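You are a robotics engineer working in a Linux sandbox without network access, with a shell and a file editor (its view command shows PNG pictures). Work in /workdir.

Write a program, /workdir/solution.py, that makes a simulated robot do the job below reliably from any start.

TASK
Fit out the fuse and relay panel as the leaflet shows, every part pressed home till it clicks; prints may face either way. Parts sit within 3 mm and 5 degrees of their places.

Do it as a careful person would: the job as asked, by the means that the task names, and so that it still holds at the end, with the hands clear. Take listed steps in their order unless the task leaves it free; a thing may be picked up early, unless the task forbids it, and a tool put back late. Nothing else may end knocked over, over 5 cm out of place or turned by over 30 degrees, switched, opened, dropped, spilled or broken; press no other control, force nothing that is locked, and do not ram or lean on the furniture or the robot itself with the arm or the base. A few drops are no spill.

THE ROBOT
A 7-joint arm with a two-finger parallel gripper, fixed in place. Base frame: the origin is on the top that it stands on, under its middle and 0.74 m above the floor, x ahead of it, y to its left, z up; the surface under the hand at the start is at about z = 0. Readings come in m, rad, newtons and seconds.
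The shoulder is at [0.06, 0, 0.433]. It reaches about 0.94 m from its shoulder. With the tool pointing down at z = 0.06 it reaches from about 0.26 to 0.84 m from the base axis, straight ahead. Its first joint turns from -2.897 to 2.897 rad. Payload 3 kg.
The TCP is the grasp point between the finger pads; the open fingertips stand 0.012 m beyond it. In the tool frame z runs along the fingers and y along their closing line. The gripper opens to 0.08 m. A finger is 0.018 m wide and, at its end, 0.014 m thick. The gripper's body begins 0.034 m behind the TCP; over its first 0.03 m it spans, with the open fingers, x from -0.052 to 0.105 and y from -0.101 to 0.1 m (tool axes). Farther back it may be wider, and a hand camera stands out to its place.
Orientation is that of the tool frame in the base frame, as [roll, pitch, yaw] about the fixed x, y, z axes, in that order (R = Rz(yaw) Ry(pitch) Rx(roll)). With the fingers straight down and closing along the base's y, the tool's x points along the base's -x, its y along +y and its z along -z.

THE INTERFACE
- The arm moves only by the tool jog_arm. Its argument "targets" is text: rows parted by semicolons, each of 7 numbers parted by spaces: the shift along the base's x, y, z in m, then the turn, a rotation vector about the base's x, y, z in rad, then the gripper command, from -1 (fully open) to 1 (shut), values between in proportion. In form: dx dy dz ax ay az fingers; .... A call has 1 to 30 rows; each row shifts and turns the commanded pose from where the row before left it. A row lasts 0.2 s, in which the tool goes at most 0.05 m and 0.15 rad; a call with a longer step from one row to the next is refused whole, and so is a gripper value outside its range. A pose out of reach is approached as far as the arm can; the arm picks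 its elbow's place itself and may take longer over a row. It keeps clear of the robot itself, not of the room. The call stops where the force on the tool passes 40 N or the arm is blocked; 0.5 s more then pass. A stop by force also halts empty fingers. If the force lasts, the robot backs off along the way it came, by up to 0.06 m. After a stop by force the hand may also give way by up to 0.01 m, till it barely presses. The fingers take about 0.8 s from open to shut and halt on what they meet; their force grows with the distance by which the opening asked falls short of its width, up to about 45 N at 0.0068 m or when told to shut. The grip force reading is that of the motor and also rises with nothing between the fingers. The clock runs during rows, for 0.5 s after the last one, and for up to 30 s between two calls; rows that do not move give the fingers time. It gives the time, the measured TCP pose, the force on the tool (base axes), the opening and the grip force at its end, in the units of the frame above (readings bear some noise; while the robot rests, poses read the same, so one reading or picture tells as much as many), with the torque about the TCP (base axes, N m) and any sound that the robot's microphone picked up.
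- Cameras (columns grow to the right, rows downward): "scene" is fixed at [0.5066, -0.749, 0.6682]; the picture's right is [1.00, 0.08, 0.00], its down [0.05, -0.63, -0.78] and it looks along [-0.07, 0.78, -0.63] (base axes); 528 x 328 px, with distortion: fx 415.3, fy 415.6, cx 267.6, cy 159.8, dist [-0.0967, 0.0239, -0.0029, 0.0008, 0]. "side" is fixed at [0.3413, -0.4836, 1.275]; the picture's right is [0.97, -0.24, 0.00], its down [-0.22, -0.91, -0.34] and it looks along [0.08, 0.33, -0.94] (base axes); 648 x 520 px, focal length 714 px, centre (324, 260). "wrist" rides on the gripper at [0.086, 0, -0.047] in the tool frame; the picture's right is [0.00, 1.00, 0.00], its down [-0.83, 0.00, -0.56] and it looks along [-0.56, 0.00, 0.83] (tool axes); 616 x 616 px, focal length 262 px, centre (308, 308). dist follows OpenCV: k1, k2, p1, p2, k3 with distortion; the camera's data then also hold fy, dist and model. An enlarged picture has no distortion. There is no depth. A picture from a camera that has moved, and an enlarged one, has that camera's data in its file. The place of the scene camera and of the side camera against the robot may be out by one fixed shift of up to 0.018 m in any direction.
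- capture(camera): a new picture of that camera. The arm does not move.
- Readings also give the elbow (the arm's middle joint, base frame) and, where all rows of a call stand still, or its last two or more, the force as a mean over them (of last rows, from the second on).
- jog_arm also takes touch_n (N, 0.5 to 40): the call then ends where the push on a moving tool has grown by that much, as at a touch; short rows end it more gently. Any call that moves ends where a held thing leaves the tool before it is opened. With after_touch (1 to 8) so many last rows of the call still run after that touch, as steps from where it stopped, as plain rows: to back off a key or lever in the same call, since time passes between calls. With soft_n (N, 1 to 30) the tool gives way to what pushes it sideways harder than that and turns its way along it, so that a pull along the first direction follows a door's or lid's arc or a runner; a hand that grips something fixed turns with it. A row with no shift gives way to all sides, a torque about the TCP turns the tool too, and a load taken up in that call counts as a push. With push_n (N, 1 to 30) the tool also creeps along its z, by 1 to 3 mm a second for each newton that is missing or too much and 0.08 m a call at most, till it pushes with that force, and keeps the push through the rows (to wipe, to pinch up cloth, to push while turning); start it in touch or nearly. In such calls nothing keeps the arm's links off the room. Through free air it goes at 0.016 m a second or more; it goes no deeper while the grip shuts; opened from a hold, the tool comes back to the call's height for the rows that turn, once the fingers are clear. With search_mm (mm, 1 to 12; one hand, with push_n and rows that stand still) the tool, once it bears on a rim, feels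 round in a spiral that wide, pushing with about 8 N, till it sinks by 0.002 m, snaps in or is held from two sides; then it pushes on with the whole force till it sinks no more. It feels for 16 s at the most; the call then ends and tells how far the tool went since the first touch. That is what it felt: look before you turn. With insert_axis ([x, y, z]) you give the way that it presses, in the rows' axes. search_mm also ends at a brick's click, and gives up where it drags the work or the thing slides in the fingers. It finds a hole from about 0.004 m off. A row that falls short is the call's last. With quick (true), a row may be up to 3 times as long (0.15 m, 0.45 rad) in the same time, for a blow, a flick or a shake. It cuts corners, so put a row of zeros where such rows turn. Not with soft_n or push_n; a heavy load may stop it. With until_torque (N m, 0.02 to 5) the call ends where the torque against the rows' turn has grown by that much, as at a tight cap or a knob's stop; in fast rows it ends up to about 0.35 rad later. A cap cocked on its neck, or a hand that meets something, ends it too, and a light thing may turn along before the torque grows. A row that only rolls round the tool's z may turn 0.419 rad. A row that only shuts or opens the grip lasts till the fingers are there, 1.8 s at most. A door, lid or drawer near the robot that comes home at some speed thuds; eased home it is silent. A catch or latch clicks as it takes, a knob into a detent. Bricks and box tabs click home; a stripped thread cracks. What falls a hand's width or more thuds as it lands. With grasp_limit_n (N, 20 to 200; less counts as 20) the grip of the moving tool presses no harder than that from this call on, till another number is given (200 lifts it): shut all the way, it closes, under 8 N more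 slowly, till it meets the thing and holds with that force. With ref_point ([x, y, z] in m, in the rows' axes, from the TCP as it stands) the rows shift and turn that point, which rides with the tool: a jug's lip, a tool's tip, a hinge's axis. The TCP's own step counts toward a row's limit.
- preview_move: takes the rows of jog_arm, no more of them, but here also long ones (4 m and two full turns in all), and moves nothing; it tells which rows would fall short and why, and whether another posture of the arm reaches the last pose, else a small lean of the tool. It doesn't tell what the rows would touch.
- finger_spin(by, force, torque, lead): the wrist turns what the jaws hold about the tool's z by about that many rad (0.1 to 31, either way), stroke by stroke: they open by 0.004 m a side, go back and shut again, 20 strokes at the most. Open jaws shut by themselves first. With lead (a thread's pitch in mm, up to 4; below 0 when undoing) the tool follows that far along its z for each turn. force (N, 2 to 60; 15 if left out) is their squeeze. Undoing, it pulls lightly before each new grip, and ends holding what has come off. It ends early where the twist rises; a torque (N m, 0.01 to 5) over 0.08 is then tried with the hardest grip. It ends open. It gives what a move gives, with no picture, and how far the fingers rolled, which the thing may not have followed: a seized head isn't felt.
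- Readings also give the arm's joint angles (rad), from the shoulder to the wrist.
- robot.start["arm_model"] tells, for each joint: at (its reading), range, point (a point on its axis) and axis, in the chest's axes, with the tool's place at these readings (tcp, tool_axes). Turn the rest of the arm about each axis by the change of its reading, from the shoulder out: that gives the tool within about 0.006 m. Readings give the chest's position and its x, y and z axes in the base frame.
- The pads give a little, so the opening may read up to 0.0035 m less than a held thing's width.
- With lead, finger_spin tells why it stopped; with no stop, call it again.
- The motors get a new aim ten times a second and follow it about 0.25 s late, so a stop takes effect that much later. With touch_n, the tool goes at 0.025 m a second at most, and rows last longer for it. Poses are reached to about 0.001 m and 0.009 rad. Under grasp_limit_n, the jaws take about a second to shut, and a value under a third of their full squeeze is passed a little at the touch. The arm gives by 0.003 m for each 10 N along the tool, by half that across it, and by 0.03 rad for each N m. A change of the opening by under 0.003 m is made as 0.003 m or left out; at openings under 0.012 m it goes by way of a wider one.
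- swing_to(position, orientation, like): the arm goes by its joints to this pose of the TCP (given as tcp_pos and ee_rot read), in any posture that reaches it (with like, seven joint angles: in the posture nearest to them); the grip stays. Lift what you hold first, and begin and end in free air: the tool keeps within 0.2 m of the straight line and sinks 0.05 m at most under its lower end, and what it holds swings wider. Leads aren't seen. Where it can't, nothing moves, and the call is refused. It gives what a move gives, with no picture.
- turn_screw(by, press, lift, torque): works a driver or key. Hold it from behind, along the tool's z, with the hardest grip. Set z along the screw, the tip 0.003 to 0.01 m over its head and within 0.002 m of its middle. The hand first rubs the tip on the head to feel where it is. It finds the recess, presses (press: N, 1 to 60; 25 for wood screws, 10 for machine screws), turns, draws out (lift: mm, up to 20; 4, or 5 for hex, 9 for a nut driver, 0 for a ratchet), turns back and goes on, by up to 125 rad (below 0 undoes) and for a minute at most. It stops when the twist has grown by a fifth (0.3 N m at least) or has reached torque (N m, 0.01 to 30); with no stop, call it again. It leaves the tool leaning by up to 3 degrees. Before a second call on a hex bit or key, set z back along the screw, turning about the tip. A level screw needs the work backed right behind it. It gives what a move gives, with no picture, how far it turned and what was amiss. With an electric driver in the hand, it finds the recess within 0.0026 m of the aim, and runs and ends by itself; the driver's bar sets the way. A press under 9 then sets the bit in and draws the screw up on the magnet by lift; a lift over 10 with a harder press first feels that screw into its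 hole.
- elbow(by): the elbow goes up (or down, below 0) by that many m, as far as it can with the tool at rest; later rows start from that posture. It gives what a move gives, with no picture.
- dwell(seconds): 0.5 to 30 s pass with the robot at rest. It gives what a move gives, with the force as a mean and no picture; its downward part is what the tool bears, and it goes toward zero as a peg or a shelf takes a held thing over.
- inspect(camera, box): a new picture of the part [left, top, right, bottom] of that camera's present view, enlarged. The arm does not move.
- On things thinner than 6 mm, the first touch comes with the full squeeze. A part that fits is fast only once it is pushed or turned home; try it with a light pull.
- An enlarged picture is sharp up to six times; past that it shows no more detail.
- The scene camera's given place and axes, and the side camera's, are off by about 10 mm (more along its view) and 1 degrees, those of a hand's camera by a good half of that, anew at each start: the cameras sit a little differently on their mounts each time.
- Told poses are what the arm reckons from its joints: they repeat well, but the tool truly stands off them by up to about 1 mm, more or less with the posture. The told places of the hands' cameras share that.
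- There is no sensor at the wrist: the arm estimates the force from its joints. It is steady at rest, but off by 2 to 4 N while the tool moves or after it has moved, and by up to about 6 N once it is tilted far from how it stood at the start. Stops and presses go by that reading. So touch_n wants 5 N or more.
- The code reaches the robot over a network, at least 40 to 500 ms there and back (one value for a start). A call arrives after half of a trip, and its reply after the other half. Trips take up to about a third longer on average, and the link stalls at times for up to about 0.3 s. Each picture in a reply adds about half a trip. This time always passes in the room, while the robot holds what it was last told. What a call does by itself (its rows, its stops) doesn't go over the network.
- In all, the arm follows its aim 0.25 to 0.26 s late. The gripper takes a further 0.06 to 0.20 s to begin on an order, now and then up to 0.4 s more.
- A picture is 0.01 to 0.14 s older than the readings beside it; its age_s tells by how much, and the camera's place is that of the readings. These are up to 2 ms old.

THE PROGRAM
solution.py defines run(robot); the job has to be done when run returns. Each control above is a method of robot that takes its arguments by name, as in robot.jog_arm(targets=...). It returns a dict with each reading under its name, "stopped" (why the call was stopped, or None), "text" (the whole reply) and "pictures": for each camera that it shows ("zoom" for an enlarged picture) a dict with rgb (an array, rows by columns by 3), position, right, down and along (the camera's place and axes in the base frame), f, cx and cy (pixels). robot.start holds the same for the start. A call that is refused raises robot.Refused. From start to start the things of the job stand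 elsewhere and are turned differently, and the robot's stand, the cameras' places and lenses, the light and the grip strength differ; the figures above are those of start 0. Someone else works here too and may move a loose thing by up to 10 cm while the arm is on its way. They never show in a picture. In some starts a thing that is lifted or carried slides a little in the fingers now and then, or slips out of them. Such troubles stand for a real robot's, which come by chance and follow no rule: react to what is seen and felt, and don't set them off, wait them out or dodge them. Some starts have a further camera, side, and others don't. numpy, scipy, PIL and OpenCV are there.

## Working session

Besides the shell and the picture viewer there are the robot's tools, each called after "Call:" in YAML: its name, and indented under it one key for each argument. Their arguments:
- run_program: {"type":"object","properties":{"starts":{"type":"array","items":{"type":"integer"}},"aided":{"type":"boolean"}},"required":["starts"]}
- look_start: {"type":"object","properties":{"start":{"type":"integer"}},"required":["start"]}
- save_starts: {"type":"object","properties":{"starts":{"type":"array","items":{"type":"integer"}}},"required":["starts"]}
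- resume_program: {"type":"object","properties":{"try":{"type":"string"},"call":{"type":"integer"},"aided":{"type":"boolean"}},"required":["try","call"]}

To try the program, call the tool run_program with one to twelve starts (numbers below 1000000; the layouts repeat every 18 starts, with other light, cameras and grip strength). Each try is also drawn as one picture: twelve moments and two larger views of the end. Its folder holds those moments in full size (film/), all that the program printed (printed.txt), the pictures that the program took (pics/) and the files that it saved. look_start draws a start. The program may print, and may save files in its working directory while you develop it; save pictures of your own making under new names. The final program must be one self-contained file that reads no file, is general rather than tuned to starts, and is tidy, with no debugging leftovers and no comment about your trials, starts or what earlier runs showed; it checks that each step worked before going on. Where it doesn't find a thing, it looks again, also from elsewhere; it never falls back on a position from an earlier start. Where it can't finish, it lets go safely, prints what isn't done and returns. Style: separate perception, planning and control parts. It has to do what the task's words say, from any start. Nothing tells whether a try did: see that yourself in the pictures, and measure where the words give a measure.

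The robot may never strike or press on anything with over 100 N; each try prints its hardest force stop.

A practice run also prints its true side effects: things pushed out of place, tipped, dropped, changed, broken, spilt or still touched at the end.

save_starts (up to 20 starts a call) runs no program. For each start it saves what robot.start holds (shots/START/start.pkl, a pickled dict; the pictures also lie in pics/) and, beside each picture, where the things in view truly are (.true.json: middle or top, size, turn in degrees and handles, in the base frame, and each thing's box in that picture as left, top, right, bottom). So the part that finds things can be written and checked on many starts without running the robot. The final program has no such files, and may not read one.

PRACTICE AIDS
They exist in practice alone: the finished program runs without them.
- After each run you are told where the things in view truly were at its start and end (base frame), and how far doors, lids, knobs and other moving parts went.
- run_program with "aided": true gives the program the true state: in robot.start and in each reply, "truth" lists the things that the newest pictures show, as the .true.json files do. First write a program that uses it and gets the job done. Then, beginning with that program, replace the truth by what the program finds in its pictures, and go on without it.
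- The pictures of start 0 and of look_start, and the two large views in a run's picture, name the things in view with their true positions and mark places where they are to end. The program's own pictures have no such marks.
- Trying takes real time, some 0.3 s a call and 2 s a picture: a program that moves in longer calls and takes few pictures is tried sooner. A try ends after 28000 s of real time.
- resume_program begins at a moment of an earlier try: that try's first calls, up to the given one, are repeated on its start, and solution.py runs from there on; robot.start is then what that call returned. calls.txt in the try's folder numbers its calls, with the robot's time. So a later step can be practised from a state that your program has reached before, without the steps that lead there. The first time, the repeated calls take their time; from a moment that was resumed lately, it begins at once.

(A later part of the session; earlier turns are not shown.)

```bash
cd /workdir/dev; cat src/40_bench.py src/70_driver.py src/80_handling.py
```

```text
# ======================================================================================
# What is known of the bench
# ======================================================================================

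class Bench:
    """Where things stand, in the base frame."""

    def __init__(self, panel):
        self.panel = panel
        self.table = None
        self.leaflet = None
        self.boards = {}
        self.parts = {}
        self.fitted = []
        self.shunned = []

    def cleared(self):
        """The same bench without the loose parts."""
        bench = copy.copy(self)
        bench.parts = {kind: self.parts[kind] for kind in self.fitted}
        return bench

    def missing(self):
        return [kind for kind in KIT if kind not in self.fitted]

    def place(self, x, y, z=0.0):
        return apply(self.panel, np.array([[x, y, z]]))[0]

    def home(self, kind):
        return self.panel @ kind.home

    def depth(self):
        """How far behind the panel the bench may be used: as far as the leaflet's prop."""
        return 0.3 if self.leaflet is None else apply(inv(self.panel), self.leaflet[None, :3, 3])[0, 1] + 0.19

    def screens(self):
        """The things that stand high enough to hide parts."""
        return STAND + (Boxes() if self.leaflet is None else LEAFLET.at(self.leaflet))

    def fixtures(self):
        return sum((BOARDS[n].solid.at(frame) for n, frame in self.boards.items()), PANEL.at(self.panel))

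    def credence(self, shape, frame):
        """How far a part's pose can be believed: it does not sink into the top, a board or the panel."""
        solid = sum((BOARDS[n].solid.at(at) for n, at in self.boards.items()), PANEL[:2].at(self.panel))
        solid += Boxes() if shape is COVER else self.cleared().loose()
        gap = min(underside(shape, frame) - self.panel[2, 3], solid.clearance(shape.body, frame[None])[0])
        return commonness(shape, frame) / (1 + (max(-gap - 3 * MM, 0) / (4 * MM)) ** 2)

    def floor_under(self, kind, place):
        """The height of the top, the panel's deck or the other part on which a part lies with its middle at a place."""
        on_deck = place[2] > DECK and PANEL.at(self.panel).distances(place).min() < 0.03
        enter, leave = self.loose(kind).crossings(place[None], -Z[None])
        return max([self.panel[2, 3] + DECK * on_deck, *(place[2] - enter[(enter < leave) & (enter > 0)])])

    def perches(self, kind):
        """The tops of other parts that a part may have fallen on: a level frame, its half sides, the part below."""
        for other, frame in self.parts.items():
            if other is not kind and other.shape not in (FUSE, BUNG):
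                below = other.shape.body.at(frame)
                corners = below.corners()[0]
                yield pose([*corners.mean(axis=0)[:2], corners[:, 2].max()]), np.ptp(corners, axis=0)[:2] / 2, below

    def loose(self, *without):
        return sum((kind.shape.solid.at(frame) for kind, frame in self.parts.items() if kind not in without), Boxes())

    def room(self):
        """The top, and what the arm keeps out of: the back, the space over it and the unsurveyed corners."""
        back = self.depth() / MM
        return Boxes.spanning((-2000, 2000, -2000, 2000, -100, 0), (-2000, 2000, back, 1000, 0, 1500),
                              (-2000, 2000, back - 150, 1000, 560, 1500),
                              (-2000, -445, 262, 1000, 0, 230), (445, 2000, 262, 1000, 0, 230)).at(self.panel)

    def obstacles(self, *without):
        return self.room() + self.screens() + self.fixtures() + self.loose(*without)
# ======================================================================================
# Control: the robot's calls
# ======================================================================================

class Trouble(Exception):
    """A step did not work out."""


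class Miss(Trouble):
    """The hand did not get hold of a part."""


class Driver:
    """Moves the robot and keeps its latest readings."""

    def __init__(self, robot):
        self.robot = robot
        self.mount = Mount()
        self.command = -1.0
        self.clicks = 0
        self.note(robot.start)
        self.aim = self.tool
        self.mount.note(self.tool, View(robot.start['pictures']['wrist']).told)

    def note(self, reply):
        self.reply = reply
        self.tool = pose(reply['tcp_pos'], Rotation.from_euler('xyz', reply['ee_rot']).as_matrix())
        self.joints = np.array(reply['joint angles'])
        self.opening = reply['grip_width']
        heard = [line for line in reply['text'].splitlines() if line.startswith('heard')]
        self.clicks += any('snap' in line or 'click' in line for line in heard)

    def swing(self, goal, joints):
        """Go by the joints to a pose; tells whether the arm took the order."""
        angles = Rotation.from_matrix(goal[:3, :3]).as_euler('xyz')
        try:
            self.note(self.robot.swing_to(position=goal[:3, 3].tolist(), orientation=angles.tolist(),
                                          like=joints.tolist()))
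        except self.robot.Refused:
            return False
        if not self.settle(goal):
            raise Trouble('a swing was stopped')
        return True

    def follow(self, *legs, **options):
        """Go straight from goal to goal, each given with its longest step a row; tells whether the tool got there."""
        rows, start = [], self.aim
        for goal, step in legs:
            shift, spin = difference(goal, start)
            count = int(np.ceil(max(norm(shift) / step, norm(spin) / 0.1, 1)))
            rows += [' '.join(f'{value:.6f}' for value in (*shift / count, *spin / count, self.command))] * count
            start = goal
        for done in range(0, len(rows), 30):
            self.note(self.robot.jog_arm(targets=';'.join(rows[done:done + 30]), **options))
            if self.reply['stopped']:
                break
        return self.settle(start)

    def glide(self, goal, step=0.025, **options):
        return self.follow((goal, step), **options)

    def feel(self, near, goal, force):
        """Go to a pose near a goal and creep on; tells whether the tool met that force on the way."""
        return not self.follow((near, 5 * MM), (goal, 1.2 * MM), touch_n=force)

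    def touch(self, near, goal):
        """Feel for a light touch; an early one is tried again, since the force reading wavers as the arm sets off."""
        met = self.feel(near, goal, 6)
        return self.feel(near, goal, 8) if met and self.tool[2, 3] > near[2, 3] - 2 * MM else met

    def withdraw(self, way):
        """Back out along an approach, slowly at first; go on after a stop."""
        for _ in range(4):
            if self.follow((pose(way.back * 0.015) @ self.aim, 5 * MM), (way.hover, 0.025)):
                return

    def search(self, millimetres):
        """Bear down lightly and feel round in a spiral until the tool sinks."""
        self.note(self.robot.jog_arm(targets=f'0 0 0 0 0 0 {self.command}', push_n=10, search_mm=millimetres,
                                     insert_axis=[0, 0, -1]))
        self.aim = self.tool

    def settle(self, goal):
        arrived = not self.reply['stopped'] and 'out of reach' not in self.reply['text']
        self.aim = goal if arrived else self.tool
        return arrived

    def grip(self, opening, limit=200):
        command = float(np.clip(1 - opening / 0.04, -1, 1))
        if command != self.command:
            self.command = command
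            self.glide(self.aim, grasp_limit_n=limit)

    def look(self):
        return self.wrist_view(self.robot.capture(camera='wrist')['pictures']['wrist'])

    def zoom(self, place, radius):
        """An enlarged picture of a ball round a place."""
        whole = View(self.robot.start['pictures']['wrist'], self.mount)
        whole.told = self.tool @ self.mount.told()
        size = len(whole.rgb)
        local = apply(inv(whole.frame), place[None])[0]
        half = np.clip(whole.focal[0] * radius * norm(local) / local[2] ** 2, size / 12, size / 2)
        column, row = np.clip(whole.project(place), half, size - half)
        box = [int(column - half), int(row - half), int(column - half) + int(2 * half), int(row - half) + int(2 * half)]
        return self.wrist_view(self.robot.inspect(camera='wrist', box=box)['pictures']['zoom'])

    def wrist_view(self, picture):
        view = View(picture, self.mount)
        self.mount.note(self.tool, view.told)
        view.tool, view.opening = view.told @ inv(self.mount.told()), self.opening
        return view
# ======================================================================================
# Control: handling the parts
# ======================================================================================

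def holds_part(shape, local, opening):
    """Whether an opening of the fingers goes with a part held in this way, by its pins or by its body."""
    closing = np.abs(local[:3, 1])
    give = 3.8 * MM if shape is BUNG else 2.3 * MM
    return shape.size @ closing - give < opening < np.ptp(shape.corners @ closing) + 0.9 * MM


class Fitter:
    """Takes the parts, lays them ready where need be, starts them in their places and presses them home."""

    def __init__(self, robot):
        self.driver, self.arm = Driver(robot), Arm(robot.start)
        self.scout = Scout(self.driver, self.arm)
        self.bench = self.scout.bench
        self.carried = None

    def planner(self):
        return Planner(self.arm, self.bench, self.driver.joints)

    def install(self, kind):
        """Fits one part, beginning anew from a look at it whenever a step fails."""
        self.bench.shunned, failures, misses = [], 0, 0
        for attempt in range(24):
            self.scout.find(kind)
            try:
                hold = self.planner().fit(kind, fussy=attempt < 5) if len(self.bench.shunned) < 3 else None
                if hold is None:
                    self.make_ready(kind)
                    continue
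                self.take(kind, hold)
                clicks = self.driver.clicks
                self.start(kind, hold, fussy=failures < 2)
                self.press(kind, clicks)
                return
            except Trouble as trouble:
                self.put_back()
                failures, misses = failures + 1, misses + 1 if isinstance(trouble, Miss) else 0
                if failures == 14:
                    raise
                if failures % 5 == 0:
                    self.bench.shunned = []
                if misses % 4 == 3:
                    self.scout.doubt(kind)
        raise Trouble(f'the {kind.name} could not be laid ready')

    def make_ready(self, kind):
        """Takes a part to where it can be fitted from, or else clears away one that is in the way."""
        if self.shift(kind, (0, 15)):
            return
        for other in self.planner().hindrances(kind):
            self.scout.find(other)
            if self.shift(other, (0, 15, 30)):
                return
        if not self.shift(kind, (30, 45)):
            raise Miss(f'there is no room to take the {kind.name}')

    def shift(self, kind, skews):
        """Carries or slides a part to a better spot; tells whether there was a way to."""
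        planner = self.planner()
        if len(self.bench.shunned) < 2:
            hold = planner.move(kind, skews) or planner.drag(kind)
        else:
            hold = planner.drag(kind) or planner.move(kind, skews)
        if hold is None:
            return False
        if hold.slide is None:
            self.take(kind, hold)
            self.set_down(kind, hold, hold.leave)
        else:
            self.slide(kind, hold)
        self.bench.parts[kind], self.bench.shunned = hold.rest, []
        return True

    def come_over(self, kind, hold):
        """Brings the hand over a part, and corrects the hold by a last look at it."""
        driver, scout, bench, way = self.driver, self.scout, self.bench, hold.take
        bench.shunned.append(way.tool)
        driver.grip(hold.opening)
        scout.travel(way.hover, way.joints, bench.obstacles())
        try:
            if not driver.glide(pose(way.back * 0.045) @ way.tool, 0.012):
                raise Miss(f'the hand was stopped over the {kind.name}')
            correction = scout.sight(kind)
        except Trouble:
            driver.withdraw(way)
            raise
        bench.parts[kind] = correction @ bench.parts[kind]
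        return correction

    def slide(self, kind, hold):
        """Presses the shut fingertips on a part and draws it along, until they are there or sink off it."""
        driver, way = self.driver, hold.take
        place = middle(kind.shape, self.bench.parts[kind])
        tool = pose(apply(self.come_over(kind, hold), place[None])[0] - place) @ way.tool
        if not driver.touch(raised(tool, 4 * MM), raised(tool, -4 * MM)):
            driver.withdraw(way)
            raise Miss(f'the fingers did not meet the {kind.name}')
        pressed = raised(driver.aim, -2.5 * MM)
        for leg in np.array_split(hold.slide, len(hold.slide) // 2):
            if not driver.follow(*[(pose(shift) @ pressed, 5.1 * MM) for shift in leg]) or (
                    driver.tool[2, 3] < pressed[2, 3] + 0.5 * MM):
                hold.rest = pose(leg[0] - hold.slide[-1] - 0.6 * (leg[-1] - leg[0])) @ hold.rest
                hover = pose(way.back * HOVER) @ driver.aim
                return driver.withdraw(Approach(driver.aim, hover, driver.joints, 0))
        driver.withdraw(hold.leave)

    def take(self, kind, hold):
        """Grips a part and lifts it."""
        driver, way = self.driver, hold.take
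        way.tool = self.come_over(kind, hold) @ way.tool
        try:
            way.tool = self.reach_down(kind, way)
            driver.grip(0, limit=20 if kind.shape is COVER or abs(hold.local[2, 1]) > 0.5 else 200)
            if not holds_part(kind.shape, hold.local, driver.opening):
                raise Miss(f'the fingers did not close on the {kind.name}')
        except Trouble:
            self.let_go(hold.opening, way)
            raise
        shift, spin = difference(inv(way.tool) @ driver.tool, np.eye(4))
        hold.local = nudged(hold.local, [shift[0], 0, shift[2], 0, spin[1], 0])
        hold.held, self.carried = driver.opening, (kind, hold)
        self.scout.load = kind.shape.solid.at(inv(hold.local))
        driver.withdraw(way)
        self.check_grip()

    def reach_down(self, kind, way):
        """Brings the fingers round a part; tips that go close to its floor feel for it.

        Gives the pose meant for the tool, with the height of the floor as it was felt.
        """
        driver, tool = self.driver, way.tool
        gap = fingers(0).at(tool).corners()[..., 2].min() - underside(kind.shape, self.bench.parts[kind])
        beyond = (gap + 4 * MM) / way.back[2] if gap < 2 * MM else 0
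        if driver.touch(pose(way.back * 5 * MM) @ tool, pose(-way.back * beyond) @ tool):
            rounding = 0.35 * MM * abs(np.sin(2 * lean_of(tool)))
            early = driver.tool[2, 3] - tool[2, 3] + gap + rounding
            if not beyond or early > 2.5 * MM:
                raise Miss(f'the fingers met something beside the {kind.name}')
            return raised(tool, early)
        if beyond:
            driver.glide(tool)
        return tool

    def check_grip(self):
        kind, hold = self.carried
        if abs(self.driver.opening - hold.held) > 2.5 * MM:
            raise Trouble(f'the {kind.name} slipped')

    def put_back(self):
        """Lays what the hand still holds where it was taken, or else right below."""
        driver = self.driver
        for attempt in range(4):
            if self.carried is None:
                return
            kind, hold = self.carried
            driver.glide(driver.aim)
            hold.held = driver.opening
            if hold.held < 2 * MM:
                self.carried, self.scout.load = None, Boxes()
            elif attempt < 3:
                with contextlib.suppress(Trouble):
                    self.set_down(kind, hold, hold.take)
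            else:
                below = Approach(raised(driver.aim, -driver.aim[2, 3]), driver.aim, driver.joints, 0)
                driver.glide(below.tool, 5 * MM, touch_n=6)
                self.let_go(hold.opening, below)

    def set_down(self, kind, hold, way):
        """Lowers the part in the hand along a way until it rests, and lets it go."""
        self.scout.travel(way.hover, way.joints, self.bench.obstacles(kind))
        self.check_grip()
        if self.driver.glide(pose(way.back * 0.035) @ way.tool, 0.015):
            self.driver.touch(pose(way.back * 4 * MM) @ way.tool, raised(way.tool, -3 * MM))
        self.let_go(hold.opening, way)

    def let_go(self, opening, way):
        """Opens the fingers, wider if their tips come down round a socket as they part, and backs out."""
        self.driver.grip(opening)
        if self.driver.opening > opening + 0.5 * MM:
            self.driver.grip(self.driver.opening + 3 * MM)
        self.carried, self.scout.load = None, Boxes()
        self.driver.withdraw(way)

    def start(self, kind, hold, fussy):
        """Starts the part in the hand in its place, and lets it go; if fussy, not one that seems to have slid."""
        driver, scout, way = self.driver, self.scout, hold.leave
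        scout.travel(way.hover, way.joints, self.bench.obstacles(kind))
        self.check_grip()
        goal = scout.sight_panel() @ hold.goal
        try:
            if not driver.glide(raised(goal @ hold.local, 0.04), 0.015):
                raise Trouble('the hand was stopped over the panel')
            self.check_grip()
            if fussy and scout.has_slid(kind, hold.local):
                raise Trouble(f'the {kind.name} slid in the fingers')
            self.enter(kind, raised(goal @ hold.local, kind.proud - kind.parting))
            if kind.parting < kind.proud:
                self.push_on(goal @ hold.local)
        except Trouble:
            driver.withdraw(way)
            raise
        self.bench.parts[kind] = goal
        self.let_go(hold.width + LET_GO, way)

    def enter(self, kind, tool):
        """Pushes the part in the hand down into its socket, feeling round for it where it bears on the rim."""
        driver, depth = self.driver, kind.entry - kind.proud

        def left():
            return driver.tool[2, 3] - tool[2, 3]

        driver.feel(raised(tool, depth + 2.5 * MM), raised(tool, -3.5 * MM), 16)
        for attempt in range(4):
            self.check_grip()
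            if left() < (min(2.2 * MM, depth - 1.8 * MM) if attempt else 1.3 * MM):
                return
            if attempt == 3 or left() > depth + 4 * MM:
                break
            driver.search(2.5 + 0.5 * attempt)
            driver.feel(driver.aim, raised(driver.aim, -3.5 * MM - left()), 16)
        raise Trouble(f'the {kind.name} would not go in')

    def push_on(self, tool):
        """Pushes a started part in the hand on toward its home, harder each time, until it clicks."""
        driver, clicks = self.driver, self.driver.clicks
        aside = (driver.tool[:3, 3] - tool[:3, 3]) * [1, 1, 0]
        for depth in (3, 5, 7):
            driver.feel(driver.aim, pose(aside + depth * MM * (0.5 * tool[:3, 2] * [1, 1, 0] - Z)) @ tool, 30)
            if driver.clicks > clicks or driver.tool[2, 3] < tool[2, 3]:
                return

    def press(self, kind, clicks):
        """Presses a part that has been started until it is home; clicks tells how many were heard before that.

        The arm gives like a spring, so the depth that it is sent to sets the force.
        """
        driver, bench = self.driver, self.bench
        way = self.planner().press(kind)
        if way is None:
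            raise Trouble(f'there is no room to press the {kind.name}')
        driver.grip(0)
        self.scout.travel(way.hover, way.joints, bench.obstacles())
        driver.glide(raised(way.tool, 0.03), 0.02)
        near, home = raised(way.tool, kind.entry + 2 * MM), False
        for depth in (6, 8, 10, 10, 10):
            stopped = driver.feel(near, raised(way.tool, -MM * (5 if driver.clicks > clicks else depth)), 36)
            near, (*aside, left) = driver.aim, driver.tool[:3, 3] - way.tool[:3, 3]
            seated = left < 2 * MM if driver.clicks > clicks else depth == 10 and left < 0 and norm(aside) < 2 * MM
            home = seated and not stopped and left > -3 * MM
            if home or left < -3 * MM:
                break
        driver.withdraw(way)
        if not home:
            raise Trouble(f'the {kind.name} did not go home')
        bench.parts[kind] = bench.home(kind)
        bench.fitted.append(kind)

    def stand_clear(self):
        self.put_back()
        self.driver.glide(raised(self.driver.aim, max(0.25 - self.driver.tool[2, 3], 0)))
```

```bash
cd /workdir/dev; cat src/00_head.py src/20_kit.py; cat tail.py; cat build.py; cat ed.py
```

```text
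"""Fits out the fuse and relay panel."""
import contextlib
import copy
import itertools

import cv2
import numpy as np
from numpy.linalg import inv, norm
from scipy import ndimage
from scipy.optimize import least_squares
from scipy.spatial import ConvexHull
from scipy.spatial.transform import Rotation

MM = 0.001
DEG = np.pi / 180
# ======================================================================================
# The kit. The panel's frame lies on the table under its middle; x runs along the fuse
# row toward the test port and y toward the relay row.
# ======================================================================================

DECK = 35 * MM

# The white words on the panel: where their ink is centred, and its spread along x and y.
LABELS = np.array([
    (-72.45, 11.56, 5.34, 1.16), (-33.93, 11.46, 4.31, 1.04), (5.98, 8.34, 5.76, 1.11),
    (58.80, 10.49, 8.08, 1.17), (51.65, -33.05, 5.50, 1.23), (78.74, -33.81, 3.96, 1.22),
    (-73.12, -46.43, 2.54, 1.98), (-54.18, -45.81, 2.00, 2.09), (-35.21, -46.12, 2.53, 2.07),
    (-16.29, -46.25, 2.66, 2.05), (2.89, -46.25, 2.86, 2.03), (21.67, -46.18, 2.96, 2.00)]) * MM

PANEL = Boxes.spanning(
    (-111.5, 111.5, -62, 62, 0, 8), (-93.7, 93.7, -51.8, 51.8, 0, 35), (-82.5, 31.5, -36, -10, 0, 37.3),
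    (-87, -57, 15, 41, 0, 45.5), (-49, -19, 15, 41, 0, 45.5), (-10, 22, 12, 44, 0, 45.5),
    (33, 85, 14, 42, 0, 45.5), (40, 64, -29.5, -10.5, 0, 45.5),
    (94, 110, -42, 58, 0, 22), (56, 100, 50, 67, 0, 28),
    *[(x - 5, x + 5, y - 5, y + 5, 0, 13) for x in (-104, 104) for y in (-54, 54)])

# The leaflet's frame lies under the middle of its foot.
PAGE = Shape([apply(turn(-X * 29 * DEG), cuboid(421, 2, 3, 304, y=1))], (), 12 * MM)
LEAFLET = Boxes.spanning((-213, 213, -2, 170, 0, 306)).at(turn(-X * 29 * DEG))

BOARDS = [Shape([cuboid(170, 140, 0, 8)] + [cuboid(*size, 7.5, height, *place) for size, place in holders], (), 6 * MM)
          for height, holders in (
              (17, [((11.5, 23.3), (x, y)) for x in (-55, 0, 55) for y in (-1, -45)]),
              (19, [((47.6, 23.6), (-40, 36)), ((27.6, 27.6), (50, 36)), ((15.5, 15.5), (8, 0)),
                    ((25.6, 21.6), (-55, -42)), ((19.6, 14.6), (0, -42)), ((25.6, 21.6), (55, -42))]))]


class Kind:
    """A part of the kit. Its frame lies where its pins leave it, with z toward its head.

    It meets its socket at the height entry over its home, and is well started at the height proud.
    There it is let go; only the bung, which would topple, stays in the fingers until it is home.
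    A block may sink farther than that before it bears, taking the fingers with it.
    """

    def __init__(self, name, shape, hue, home, entry, proud, faintest):
        self.name, self.shape, self.hue, self.faintest = name, shape, np.array(hue), faintest
        self.entry, self.proud = entry * MM, proud * MM
        self.parting = 0 if shape is BUNG else self.proud
        self.sinking = 0 if shape in (FUSE, COVER, BUNG) else 3 * MM
        self.home = flat_pose(home[0] * MM, home[1] * MM, home[3] * DEG, home[2] * MM)


def block(width, depth, height, blades, bevel=1.0):
    """A relay or the like, with blades at these places across its depth."""
    return Shape([bevelled(width, depth, 0, height, bevel)], [blade(6.3, 9, 0, y) for y in blades], 2.5 * MM)


FUSE = Shape([bevelled(19.1, 5, 9.7, 12.5, 0.5), bevelled(18.4, 4.2, 0, 10.2, 0.5)],
             [blade(5.3, 6.5, x, 0) for x in (-4.65, 4.65)], 1.6 * MM)
RELAY = block(24, 20, 28, (-4.8, 4.8))
BUNG = Shape([turned((8.5, 0), (8.5, 11.1), (7, 13.3)), turned((4.5, 0), (4.5, -6.5), (3.3, -8))], (), 1.5 * MM)
COVER = ClearBox([cuboid(121, 33, 0, 20)], (), 3 * MM)

# In the order of the leaflet's steps, the fuses of each step from the middle of the row outward,
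# which leaves the leaning hand room. A hue is log(red / green) and log(blue / green), less the table's.
KIT = [
    Kind('20 A fuse', FUSE, (0.2, -2.0), (-35, -23, 36.2, 90), 7.6, 4, 0.28),
    Kind('10 A fuse', FUSE, (1.41, -0.01), (-54, -23, 36.2, 90), 7.6, 4, 0.28),
    Kind('5 A fuse', FUSE, (0.08, -0.16), (-73, -23, 36.2, 90), 7.6, 4, 0.28),
    Kind('15 A fuse', FUSE, (-0.68, 0.84), (-16, -23, 36.2, 90), 7.6, 4, 0.28),
    Kind('7.5 A fuse', FUSE, (0.38, -0.35), (3, -23, 36.2, 90), 7.6, 4, 0.28),
    Kind('30 A fuse', FUSE, (-1.01, -0.49), (22, -23, 36.2, 90), 7.6, 4, 0.28),
    Kind('fuse cover', COVER, (-0.1, 0.12), (-25.5, -23, 35, 0), 14, 1, 0.055),
    Kind('starter relay', RELAY, (0.77, -0.97), (-72, 28, 35, 0), 10.5, 5, 0.2),
    Kind('lamp relay', RELAY, (-0.06, 0.14), (-34, 28, 35, 0), 10.5, 5, 0.13),
    Kind('flasher unit', block(26, 26, 34, (-5.8, 5.8), 1.5), (-0.02, 0.08), (6, 28, 35, 0), 10.5, 5, 0.13),
    Kind('ignition unit', block(46, 22, 42, (-4.6, 0, 4.6)), (-0.6, 0.81), (59, 28, 35, 0), 10.5, 5, 0.22),
    Kind('diode block', block(18, 13, 26, (-2.85, 2.85)), (-0.95, -0.47), (52, -20, 35, 0), 10.5, 5, 0.22),
    Kind('test port bung', BUNG, (1.2, 0.02), (79, -20, 35, 0), 8, 4, 0.25)]
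GREY = np.array([-0.06, 0.14])


def middle(shape, frame):
    return frame[..., :3, :3] @ shape.middle + frame[..., :3, 3]


def moved(shape, frame, move):
    """A shape's pose after a move about its middle, in its own axes."""
    return nudged(frame @ pose(shape.middle), move) @ pose(-shape.middle)


def squared(shape, frame):
    """The same pose, with a round part rolled so that its x is level."""
    return frame @ turn(Z * (heading(frame[2, :2]) - np.pi / 2)) if shape is BUNG else frame


def underside(shape, frame):
    return apply(frame, shape.corners)[:, 2].min()


def lowered(shape, frame, floor):
    return pose(Z * (floor - underside(shape, frame))) @ frame


def laid(shape, frame, floor):
    """The pose nearest to a given one at which a shape rests on a level floor."""
    frame = squared(shape, frame)
    up = frame[2, :3]
    face = np.sign(up) * (np.arange(3) == np.abs(up).argmax())
    if shape is FUSE and face[1]:
        face = face + 0.042 * Z
    return lowered(shape, moved(shape, frame, [0, 0, 0, *swing_between(face, up)]), floor)
import pickle, time, os, resource
LOG = open('log.txt', 'w'); T0 = time.time()
np.set_printoptions(suppress=True, linewidth=200, precision=4)
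cv2.setNumThreads(1)
def log(*a): print('[%4.0f %4.0f]' % (time.time() - T0, time.process_time()), *a, file=LOG, flush=True)
def pack(v):
    return dict(rgb=cv2.imencode('.png', v.rgb)[1], told=v.told, focal=v.focal, centre=v.centre, tool=v.tool, opening=v.opening)
import traceback
NAMES = dict(zip([k.name for k in KIT], ['twenty amp fuse','ten amp fuse','five amp fuse','fifteen amp fuse','seven and a half amp fuse','thirty amp fuse','fuse cover','starter relay','lamp relay','flasher unit','ignition unit','diode block','test port bung']))
TRUTH = {}
CALLS = open('calls2.txt', 'w')
class Spy:
    def __init__(s, robot): s.robot = robot; s.n = 0; s.start = robot.start; s.Refused = robot.Refused
    def __getattr__(s, name):
        f = getattr(s.robot, name)
        def call(**k):
            s.n += 1
            try: r = f(**k)
            except s.Refused as e:
                log('#%d REFUSED' % s.n, name, np.round(k.get('like', 0), 2), e); raise
            for t in r.get('truth') or []: TRUTH[t['name']] = t
            if 'tcp_pos' in r:
                kk = {a: (b.split(';')[0] + ' x%d' % (b.count(';') + 1) if a == 'targets' else b) for a, b in k.items() if a not in ('like', 'position', 'orientation')}
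                extra = [l for l in r['text'].splitlines() if l.split(':')[0] not in ('t', 'tcp_pos', 'ee_rot', 'ft_force', 'ft_torque', 'grip_width', 'finger_force', 'joint angles', 'elbow', 'chest position', 'chest axes') and not l.startswith(('joints allow', 'stops so far'))]
                print(s.n, r['t'], name, kk, r['tcp_pos'], r['ee_rot'], 'F', r['ft_force'], 'w', r['grip_width'], r['finger_force'], 'q', r['joint angles'], np.round(k.get('like', 0), 2).tolist(), extra, file=CALLS, flush=True)
                odd = [l for l in extra if 'changed by as much as was asked' not in l and not l.startswith(('mean', 'heard: snap'))]
                if odd and name in ('jog_arm', 'swing_to'): log('#%d' % s.n, name, [l[:110] for l in odd])
            return r
        return call
def mm(v): return (np.asarray(v) * 1000).round(1)
def vec(F): return np.concatenate([mm(F[:3, 3]), np.degrees(Rotation.from_matrix(F[:3, :3]).as_rotvec()).round(1)])
def centre(shape, F): return apply(F, ((shape.corners.min(0) + shape.corners.max(0)) / 2)[None])[0]
def versus(kind, F):
    t = TRUTH.get(NAMES[kind.name])
    return '' if t is None else 'err %s tilt %.0f/%s' % (mm(centre(kind.shape, F) - t['centre']), np.degrees(np.arccos(np.clip(F[2, 2], -1, 1))), t.get('tilt'))
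def wrap(cls, name, after=None, before=None):
    f = getattr(cls, name)
    def g(s, *a, **k):
        if before: before(s, *a, **k)
        try: r = f(s, *a, **k)
        except Trouble as e:
            if not hasattr(e, 'seen'): log('#%d  %s TROUBLE' % (SPY.n, name), e)
            e.seen = 1; raise
        except Exception:
            log('#%d  %s CRASH' % (SPY.n, name), traceback.format_exc()[-700:]); raise
        if after: after(s, r, *a, **k)
        return r
    setattr(cls, name, g)
Driver.force = property(lambda s: np.array(s.reply['ft_force']))
_zoom = Driver.zoom
RECENT = []
def zoom(s, *a):
    s.last = _zoom(s, *a); RECENT.append(pack(s.last)); del RECENT[:-24]; return s.last
Driver.zoom = zoom
def keep(tag, s, kind, F, count=1):
    pickle.dump(dict(tag=tag, kind=kind and kind.name, F=F, view=RECENT[-1], views=RECENT[-count:], error=s.driver.mount.error, table=s.bench.table, truth=kind and TRUTH.get(NAMES[kind.name])), open('shot_%03d_%s.pkl' % (SPY.n, tag), 'wb'))
LAST = {}
def spy_fn(name):
    f = globals()[name]
    def g(*a, **k):
        LAST[name + '_args'] = a; LAST[name] = f(*a, **k); return LAST[name]
    globals()[name] = g
for _n in ('pinpoint', 'slide_in_hand', 'refit'): spy_fn(_n)
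wrap(Scout, 'travel'); wrap(Scout, 'find'); wrap(Scout, 'survey', lambda s, r: log('#%d surveyed' % SPY.n, vec(s.driver.mount.error)))
def stock(s, r, *a):
    log('#%d stock' % SPY.n, len(s.bench.boards), 'missing', [k.name for k in KIT if k not in s.bench.parts], 'off', [k.name for k, F in s.bench.parts.items() if NAMES[k.name] in TRUTH and norm(centre(k.shape, F) - TRUTH[NAMES[k.name]]['centre']) > 0.012])
    keep('stock', s, None, None, len(a[0])); state(s)
wrap(Scout, 'take_stock', stock); wrap(Scout, 'doubt', None, lambda s, k: log('#%d DOUBT' % SPY.n, k.name))
def examined(s, r, k, bar):
    if k not in s.bench.parts: return
    log('#%d examine' % SPY.n, k.name, r, '%.2f' % LAST['pinpoint'][0], mm(middle(k.shape, inv(s.bench.panel) @ s.bench.parts[k])), s.bench.parts[k][2, :3].round(2), versus(k, s.bench.parts[k]))
    keep('examine', s, k, (LAST['pinpoint_args'][3], s.bench.parts[k]), len(LAST['pinpoint_args'][2]))
wrap(Scout, 'examine', examined)
wrap(Scout, 'sight', lambda s, r, k: log('#%d  sight %.2f' % (SPY.n, LAST['refit'][0]), mm(middle(k.shape, r @ s.bench.parts[k]) - middle(k.shape, s.bench.parts[k])), vec(r)[5]))
wrap(Scout, 'sight_panel', lambda s, r: log('#%d  panel' % SPY.n, vec(inv(s.bench.panel @ pose(Z * DECK)) @ r @ s.bench.panel @ pose(Z * DECK))))
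wrap(Scout, 'has_slid', lambda s, r, k, l: (log('#%d  held' % SPY.n, r, mm(LAST['slide_in_hand'][0]), (LAST['slide_in_hand'][1] / DEG).round(1), versus(k, s.driver.last.tool @ inv(l))), keep('held', s, k, s.driver.last.tool @ inv(l))))
wrap(Fitter, 'reach_down', lambda s, r, k, way: log('#%d  down' % SPY.n, mm(r[2, 3] - way.tool[2, 3]), vec(inv(r) @ s.driver.tool)))
wrap(Fitter, 'come_over')
wrap(Fitter, 'take', lambda s, r, k, h: log('#%d  took %.1f of %.1f' % (SPY.n, h.held * 1000, h.width * 1000)), lambda s, k, h: log('#%d take' % SPY.n, k.name, 'move' if h.rest is not None else 'FIT', 'cost %.1f lean %.0f->%.0f' % (h.cost, lean_of(h.tool) / DEG, lean_of(h.leave.tool) / DEG), 'closing', h.local[:3, 1].round(), mm(h.local[:3, 3])))
wrap(Fitter, 'slide', lambda s, r, k, h: log('#%d  slid to' % SPY.n, mm(middle(k.shape, inv(s.bench.panel) @ h.rest))), lambda s, k, h: log('#%d slide' % SPY.n, k.name, 'lean %.0f' % (lean_of(h.tool) / DEG), mm(h.slide[-1])))
wrap(Fitter, 'start'); wrap(Fitter, 'set_down', lambda s, r, k, h, w: log('#%d  set down' % SPY.n, '' if h.rest is None or w is h.take else mm(middle(k.shape, inv(s.bench.panel) @ h.rest)))); wrap(Fitter, 'make_ready')
FEELS = []
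wrap(Driver, 'feel', lambda s, r, near, goal, force: FEELS.append((r, s.tool, s.force[2], s.clicks)))
wrap(Driver, 'search', lambda s, r, w: FEELS.append(('S', s.tool, s.force[2], s.clicks)))
_enter = Fitter.enter
def enter(s, kind, tool):
    del FEELS[:]; c = s.driver.clicks
    try: _enter(s, kind, tool)
    finally: log('#%d  enter' % SPY.n, *['%s%s F%.0f%s' % ({True: '!', False: '', 'S': 'S'}[r], mm((t[:3, 3] - tool[:3, 3]) @ np.transpose([unit(np.cross(tool[:3, 1], Z)), tool[:3, 1], Z])), f, 'c' * (k - c)) for r, t, f, k in FEELS])
Fitter.enter = enter
_push_on = Fitter.push_on
def push_on(s, tool):
    del FEELS[:]; c = s.driver.clicks
    try: _push_on(s, tool)
    finally: log('#%d  push' % SPY.n, *['%s%s F%.0f%s' % ('!' * r, mm((t[:3, 3] - tool[:3, 3]) @ np.transpose([unit(np.cross(tool[:3, 1], Z)), tool[:3, 1], Z])), f, 'c' * (k - c)) for r, t, f, k in FEELS], s.driver.force)
Fitter.push_on = push_on
_press = Fitter.press
def press(s, kind, c):
    del FEELS[:]
    try: _press(s, kind, c); log('#%d DONE' % SPY.n, kind.name)
    except Trouble as e: log('#%d  press TROUBLE' % SPY.n, e); raise
    finally: log('#%d  press' % SPY.n, *['%s%.1f F%.0f%s' % ('!' * r, 1000 * (t[2, 3] - 0.012 - (s.bench.home(kind)[2, 3] + kind.shape.corners[:, 2].max())), f, 'c' * (k - c)) for r, t, f, k in FEELS])
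Fitter.press = press
def state(s):
    b = s.bench
    pickle.dump(dict(n=SPY.n, panel=b.panel, table=b.table, leaflet=b.leaflet, boards=b.boards, parts={k.name: f for k, f in b.parts.items()}, fitted=[k.name for k in b.fitted], error=s.driver.mount.error, told=s.driver.mount.told(), joints=s.driver.joints, start={k: v for k, v in SPY.start.items() if k != 'pictures'}), open('state_%03d.pkl' % SPY.n, 'wb'))
wrap(Fitter, 'planner', None, state)
_run = run
def run(robot):
    global SPY
    SPY = Spy(robot)
    try: _run(SPY)
    except Exception: log(traceback.format_exc()[-900:])
    log('end', SPY.n, resource.getrusage(0).ru_maxrss)
import sys,glob,os
def text(tail=None,skip=()):
    parts=[open(f).read().rstrip('\n') for f in sorted(glob.glob('/workdir/dev/src/*.py')) if not any(s in f for s in skip)]
    if tail: parts.append(open(tail).read().rstrip('\n'))
    return '\n\n\n'.join(parts)+'\n'
if __name__=='__main__':
    open('/workdir/dev/sol.py','w').write(text())
    if len(sys.argv)>1: open('/workdir/solution.py','w').write(text(None if sys.argv[1]=='final' else sys.argv[1]))
def sub(path, *pairs):
    p='/workdir/dev/'+path; s=open(p).read()
    for a,b in pairs:
        assert s.count(a)==1,(path,a,s.count(a))
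        s=s.replace(a,b)
    open(p,'w').write(s)
```

```bash
cd /workdir/dev; cat src/10_geometry.py; cat src/36_survey.py
```

```text
# ======================================================================================
# Geometry
# ======================================================================================

X, Y, Z = np.eye(3)
CORNERS = np.array(list(itertools.product((-1, 1), repeat=3)), float)


def unit(v):
    v = np.asarray(v, float)
    return v / np.linalg.norm(v, axis=-1, keepdims=True)


def pose(place=(0, 0, 0), axes=np.eye(3)):
    """A 4 x 4 pose, or a stack of them."""
    place, axes = np.asarray(place, float), np.asarray(axes, float)
    result = np.zeros(np.broadcast_shapes(place.shape[:-1], axes.shape[:-2]) + (4, 4))
    result[..., :3, :3], result[..., :3, 3], result[..., 3, 3] = axes, place, 1
    return result


def turn(vector):
    """The pose that turns by a rotation vector, or a stack of them."""
    vector = np.asarray(vector, float)
    axes = Rotation.from_rotvec(vector.reshape(-1, 3)).as_matrix()
    return pose(axes=axes.reshape(vector.shape[:-1] + (3, 3)))


def flat_pose(x, y, yaw, z=0.0):
    return pose((x, y, z)) @ turn(Z * yaw)


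def raised(frame, height):
    return pose(Z * height) @ frame


def nudged(frame, step):
    """The frame after a shift step[:3] and a turn step[3:], both in its own axes."""
    step = np.asarray(step, float)
    return frame @ pose(step[..., :3]) @ turn(step[..., 3:])


def apply(frame, points):
    return points @ np.swapaxes(frame[..., :3, :3], -1, -2) + frame[..., None, :3, 3]


def difference(goal, frame):
    """The shift and the rotation vector, in base axes, that take frame to goal."""
    spin = goal[..., :3, :3] @ np.swapaxes(frame[..., :3, :3], -1, -2)
    return goal[..., :3, 3] - frame[..., :3, 3], Rotation.from_matrix(spin).as_rotvec()


def swing_between(start, end):
    """The rotation vector of the shortest turn from one direction to another."""
    across = np.cross(unit(start), unit(end))
    return across / max(norm(across), 1e-9) * np.arctan2(norm(across), unit(start) @ unit(end))


def off_line(points, start, end):
    """The vectors to points from the nearest places on a straight stretch."""
    span = end - start
    return points - start - np.clip((points - start) @ span / (span @ span + 1e-12), 0, 1)[:, None] * span


def heading(vector):
    return np.arctan2(vector[..., 1], vector[..., 0])


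def wrapped(angle):
    return (angle + np.pi) % (2 * np.pi) - np.pi


class Boxes:
    """A set of oriented boxes."""

    def __init__(self, frames=(), halves=()):
        self.frames = np.array(frames, float).reshape(-1, 4, 4)
        self.halves = np.array(halves, float).reshape(-1, 3)

    @classmethod
    def spanning(cls, *spans):
        """Boxes along the axes, each given as x0, x1, y0, y1, z0, z1 in millimetres."""
        spans = np.array(spans, float).reshape(-1, 3, 2) * MM
        return cls(pose(spans.mean(2)), np.abs(spans[..., 1] - spans[..., 0]) / 2)

    def __add__(self, other):
        return Boxes(np.concatenate([self.frames, other.frames]),
                     np.concatenate([self.halves, other.halves]))

    def __getitem__(self, which):
        return Boxes(self.frames[which], self.halves[which])

    def __len__(self):
        return len(self.halves)

    def at(self, frame):
        return Boxes(frame @ self.frames, self.halves)

    def grown(self, margin):
        return Boxes(self.frames, self.halves + margin)

    def corners(self):
        return apply(self.frames, CORNERS * self.halves[:, None])

    def distances(self, points):
        """From each of the points (..., 3) to each box."""
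        local = np.einsum('...i,mij->...mj', points, self.frames[:, :3, :3], optimize=True)
        local -= np.einsum('mi,mij->mj', self.frames[:, :3, 3], self.frames[:, :3, :3])
        return np.linalg.norm(np.maximum(np.abs(local) - self.halves, 0), axis=-1)

    def near(self, place, reach):
        return self[self.distances(place) < reach]

    def crossings(self, points, rays):
        """How far along each ray its line enters and leaves each box; it enters later if it misses."""
        axes = self.frames[:, :3, :3].transpose(1, 0, 2).reshape(3, -1)
        local = (points @ axes).reshape(len(points), len(self), 3) - np.einsum(
            'mi,mij->mj', self.frames[:, :3, 3], self.frames[:, :3, :3])
        slope = 1 / ((rays @ axes).reshape(len(rays), len(self), 3) + 1e-12)
        middle, spread = -local * slope, self.halves * np.abs(slope)
        return (middle - spread).max(axis=2), (middle + spread).min(axis=2)

    def block(self, points, rays):
        """Which of the rays from the points meet a box."""
        enter, leave = self.crossings(points, rays)
        return np.any((enter < leave) & (leave > 0), axis=1)

    def clearance(self, body, frames, horizon=0.03):
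        """The least gap between these boxes and the boxes of body, at each of its frames."""
        if len(frames) > 300:
            return np.concatenate([self.clearance(body, some, horizon) for some in np.array_split(frames, 2)])
        moved = frames[:, None] @ body.frames
        result = np.full(len(frames), horizon)
        radius = np.linalg.norm(body.halves, axis=1)
        n, k, m = np.nonzero(self.distances(moved[..., :3, 3]) - radius[:, None] < horizon)
        np.minimum.at(result, n, box_gaps(moved[n, k], body.halves[k], self.frames[m], self.halves[m]))
        return result


def box_gaps(frame_a, half_a, frame_b, half_b):
    """The widest gap along a separating axis for pairs of boxes; below zero where they overlap."""
    back = np.swapaxes(frame_a[:, :3, :3], 1, 2)
    spin = back @ frame_b[:, :3, :3]
    shift = np.einsum('nij,nj->ni', back, frame_b[:, :3, 3] - frame_a[:, :3, 3])
    size = np.abs(spin)
    faces_a = np.abs(shift) - half_a - np.einsum('nij,nj->ni', size, half_b)
    faces_b = np.abs(np.einsum('ni,nij->nj', shift, spin)) - half_b - np.einsum('ni,nij->nj', half_a, size)
    one, two = [1, 2, 0], [2, 0, 1]
    edges = (np.abs(shift[:, two, None] * spin[:, one] - shift[:, one, None] * spin[:, two])
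             - half_a[:, one, None] * size[:, two] - half_a[:, two, None] * size[:, one]
             - half_b[:, None, one] * size[:, :, two] - half_b[:, None, two] * size[:, :, one])
    sine = np.sqrt(np.maximum(1 - spin ** 2, 1e-12))
    edges = np.where(sine > 0.02, edges / sine, -1).reshape(-1, 9)
    return np.concatenate([faces_a, faces_b, edges], axis=1).max(axis=1)
# ======================================================================================
# Perception: the survey of the bench
# ======================================================================================

FAINT = 0.04
LEVEL = (0.05, 0.05, 0.001, 0.002, 0.002, 0.2)


def table_tone(views, panel):
    seen = [tones.reshape(-1, 3) for _, tones in level_tones(views, Grid(panel @ pose(-Y * 0.08), 0.4, 0.2, 0.005))]
    return np.nanmedian(np.concatenate(seen), axis=0)


def find_leaflet(views, panel, table):
    """The leaflet stands behind the panel: a wide stretch without the table's hue."""
    grid = Grid(panel @ pose((0, 0.22, 0)), 0.5, 0.14, 0.004)
    paper = level_evidence(views, grid, Strangeness(table))[..., 2]

    def pattern(x, y):
        return [region((np.abs(x) < 0.2) & (y > 0) & (y < 0.03))
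                - region((np.abs(x) < 0.2) & (y < 0) & (y > -0.03))
                - 0.5 * region((np.abs(np.abs(x) - 0.24) < 0.02) & (np.abs(y - 0.01) < 0.01))]

    frame, score = best_match(grid, [paper], pattern, 0.27, np.arange(-30, 31, 2) * DEG)
    if score < 0.3:
        return None
    return fit_pose(PAGE, Strangeness(table), frame, views, Boxes(), (0.025, 0.012, 0.005), LEVEL)[1]


def holder_contrast(board, frame, views, grey):
    """By how much more edges show on a board's holders than between them."""
    grid = Grid(frame @ pose(Z * board.size[2]), 0.08, 0.065, 0.0015)
    edges = norm(level_evidence(views, grid, grey)[..., :2], axis=2)
    away = board.solid[1:].at(frame).distances(grid.points).min(axis=2)
    return edges[away < 0.001].mean() - edges[away > 0.005].mean()


def find_boards(views, panel, table):
    """The poses of the two boards that the parts came on."""
    grey = Likeness(GREY, table)
    fits = []
    for _, rough in face_matches(BOARDS[0].size, grey, views, panel, (0.45, 0.32), 0.008, 0.004, 6):
        rough[2, 3] = panel[2, 3]
        if norm(rough[:2, 3] - panel[:2, 3]) > 0.12:
            for (n, board), yaw in itertools.product(enumerate(BOARDS), (0, np.pi)):
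                score, frame = fit_pose(board, grey, rough @ turn(Z * yaw), views, Boxes(), (0.01, 0.004), LEVEL)
                fits.append((score + holder_contrast(board, frame, views, grey), frame, n))
    boards = {}
    for score, frame, n in ranked(fits):
        if score > 0.4 and n not in boards and all(norm(frame[:2, 3] - at[:2, 3]) > 0.12 for at in boards.values()):
            boards[n] = frame
    return boards


def hue_spots(kind, likeness, views, zone, halves, count):
    """The middles of the most marked patches of a part's hue and size."""
    grid = Grid(pose(Z * (0.6 * kind.shape.size.min() + 0.004)) @ zone, *halves, 0.002)
    total = np.zeros(grid.points.shape[:2] + (2,), np.float32)
    for window, tones in level_tones(views, grid):
        hue = likeness(tones)
        total[window] += np.dstack([np.nan_to_num(hue), np.isfinite(hue)])
    hue, size = total[..., 0] / np.maximum(total[..., 1], 1), kind.shape.size.max() / grid.step
    patches = blur(hue, 0.22 * size) - blur(hue, 0.7 * size)
    peaks = np.argwhere((patches == ndimage.maximum_filter(patches, int(size))) & (patches > 0.02))
    peaks = peaks[np.argsort(-patches[tuple(peaks.T)])][:count]
    return grid.place(peaks[:, ::-1]) * [1, 1, 0] + Z * zone[2, 3]


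def candidates(kind, table, views, zone, halves, fixtures, credence):
    """Poses within a zone at which a part may lie, best first, with their scores."""
    shape, likeness = kind.shape, likeness_to(kind, table)
    step = np.clip(shape.size.max() / 15, 1.0 * MM, 2.2 * MM)
    floors = zone[2, 3] + np.array([0, 0.008])
    if (likeness.vivid or shape is FUSE) and min(halves) > 0.04:
        reach = [0.008 + 0.2 * shape.size.max()] * 2
        rough = [pair for spot in hue_spots(kind, likeness, views, zone, halves, 4 if likeness.vivid else 20)
                 for pair in rough_poses(shape, likeness, views, pose(spot), reach, floors, step, 2)]
    else:
        rough = rough_poses(shape, likeness, views, zone, halves, floors, step, 25 if min(halves) > 0.04 else 3)
    rough = [(score, frame) for score, frame in ranked(rough)
             if fixtures.clearance(shape.body, frame[None])[0] > -0.0085
             and not likeness.rules_out(shape, frame, views)]
    fits = []
    for score, frame in rough[:8 if likeness.vivid else 16]:
        fit, frame = best(fit_pose(shape, likeness, moved(shape, frame, [0, 0, 0, *spin]), views, fixtures.grown(-MM),
                                   (6 * MM, 3 * MM)) for spin in reversals(shape, frame))
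        afloat = np.clip(min(underside(shape, frame), fixtures.clearance(shape.solid, frame[None])[0]), 0, 1)
        fits.append((fit * score * credence(shape, raised(frame, 2 * MM)) / (1 + (afloat / 0.01) ** 2), frame))
    return fits


def assign(options):
    """For each kind one of its scored poses, or none: the likeliest choice in which no two overlap."""
    beam = [(1.0, {})]
    for kind, fits in sorted(options.items(), key=lambda item: -item[0].shape.size.prod()):
        frames, grown = np.array([frame for _, frame in fits]).reshape(-1, 4, 4), []
        for total, chosen in beam:
            taken = sum((other.shape.body.at(frame) for other, (_, frame) in chosen.items()), Boxes())
            free = np.flatnonzero(taken.clearance(kind.shape.body, frames) > -2.5 * MM)
            grown += [(total * fits[n][0], {**chosen, kind: fits[n]}) for n in free[:3]] + [(total * FAINT, chosen)]
        beam = sorted(grown, key=lambda state: -state[0])[:40]
    return beam[0][1]


def pinpoint(kind, table, views, guess, floor, blockers, credence):
    """The best fit of a part in close pictures of the place where it is thought to lie."""
    shape, likeness = kind.shape, likeness_to(kind, table)
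    step = np.clip(shape.size.max() / 25, 0.7 * MM, 2 * MM)
    rough = rough_poses(shape, likeness, views, pose(middle(shape, guess)), [0.04 if shape is COVER else 0.016] * 2,
                        floor + np.array([0, 0.008]), step, 2)
    seeds = [guess] + [frame for _, frame in rough if credence(shape, frame) > 0.2][:3]
    if shape is not COVER:
        return locate(shape, likeness, seeds, views, blockers, credence)
    seeds += [guess @ pose(X * shift) for shift in np.arange(-60, 61, 8) * MM]
    score, frame = locate(shape, likeness, seeds, views, blockers, credence)
    return score, lid_side(views, frame)


def lid_side(views, frame):
    """The pose of a cover that lies flat, turned over if need be: its lid is paler and bluer than its clear walls."""
    over = moved(COVER, frame, [0, 0, 0, np.pi, 0, 0])
    upright, upturned = (frame, over) if frame[2, 2] > 0 else (over, frame)
    face = Grid(np.eye(4), *(COVER.size[:2] / 2 - 2 * MM), MM).points.reshape(-1, 3)
    leads, weights = [], []
    for view in views:
        eye, tints = apply(inv(upright), view.eye[None])[0], []
        for own, other in ((COVER.size[2], 0), (0, COVER.size[2])):
            points = face + Z * own
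            beyond = points + (eye - points) * (other - own) / (eye[2] - own)
            alone = np.any(np.abs(beyond[:, :2]) > COVER.size[:2] / 2 + MM, axis=1)
            tint = view.tones(view.project(apply(upright, points)), 1) @ [0.5, -1, 1]
            tints.append(tint[alone & np.isfinite(tint)])
        if min(map(len, tints)) > 50:
            leads.append(np.median(tints[0]) - np.median(tints[1]))
            weights.append(min(map(len, tints)))
    if upright[2, 2] < 0.8 or not leads:
        return frame
    return upright if np.average(leads, weights=weights) > 0.03 else upturned


def settled(kind, table, views, fit, floors, blockers):
    """The pose of a fitted part: flat on one of the floors, if that explains the pictures about as well."""
    shape, (score, frame) = kind.shape, fit
    frame = squared(shape, frame)
    flat = laid(shape, frame, min(floors, key=lambda floor: abs(floor - underside(shape, frame))))
    tilt = norm(difference(flat, frame)[1])
    if tilt > 10 * DEG or abs(middle(shape, flat)[2] - middle(shape, frame)[2]) > 3 * MM:
        return frame
    flat_score, refitted = refit(kind, table, views, flat, blockers, (2 * MM, 1.2 * MM, 1.2 * MM))
    if flat_score < 0.85 * score and tilt * norm(shape.size) > 2.6 * MM:
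        return frame
    return laid(shape, refitted, underside(shape, flat))


def refit(kind, table, views, frame, blockers, reaches):
    """The fit of a part that may have shifted and turned on its floor."""
    up = np.abs(frame[2, :3])
    give = np.concatenate([(3 - 2.8 * up) * MM, 0.004 + 0.1 * up])
    return fit_pose(kind.shape, likeness_to(kind, table), frame, views, blockers, reaches, give)


def slide_in_hand(kind, table, view, local):
    """How far a part has shifted and turned between the fingers, in its own axes."""
    across, centre = np.abs(local[:3, 1]), pose(kind.shape.middle)
    give = np.concatenate([(3 - 2.9 * across) * MM, 0.004 + 0.12 * across])
    _, frame = fit_pose(kind.shape, likeness_to(kind, table), view.tool @ inv(local), [view], Boxes(),
                        (5 * MM, 2.5 * MM, 1.2 * MM, 0.8 * MM), give)
    return difference(local @ inv(view.tool) @ frame @ centre, centre)
```

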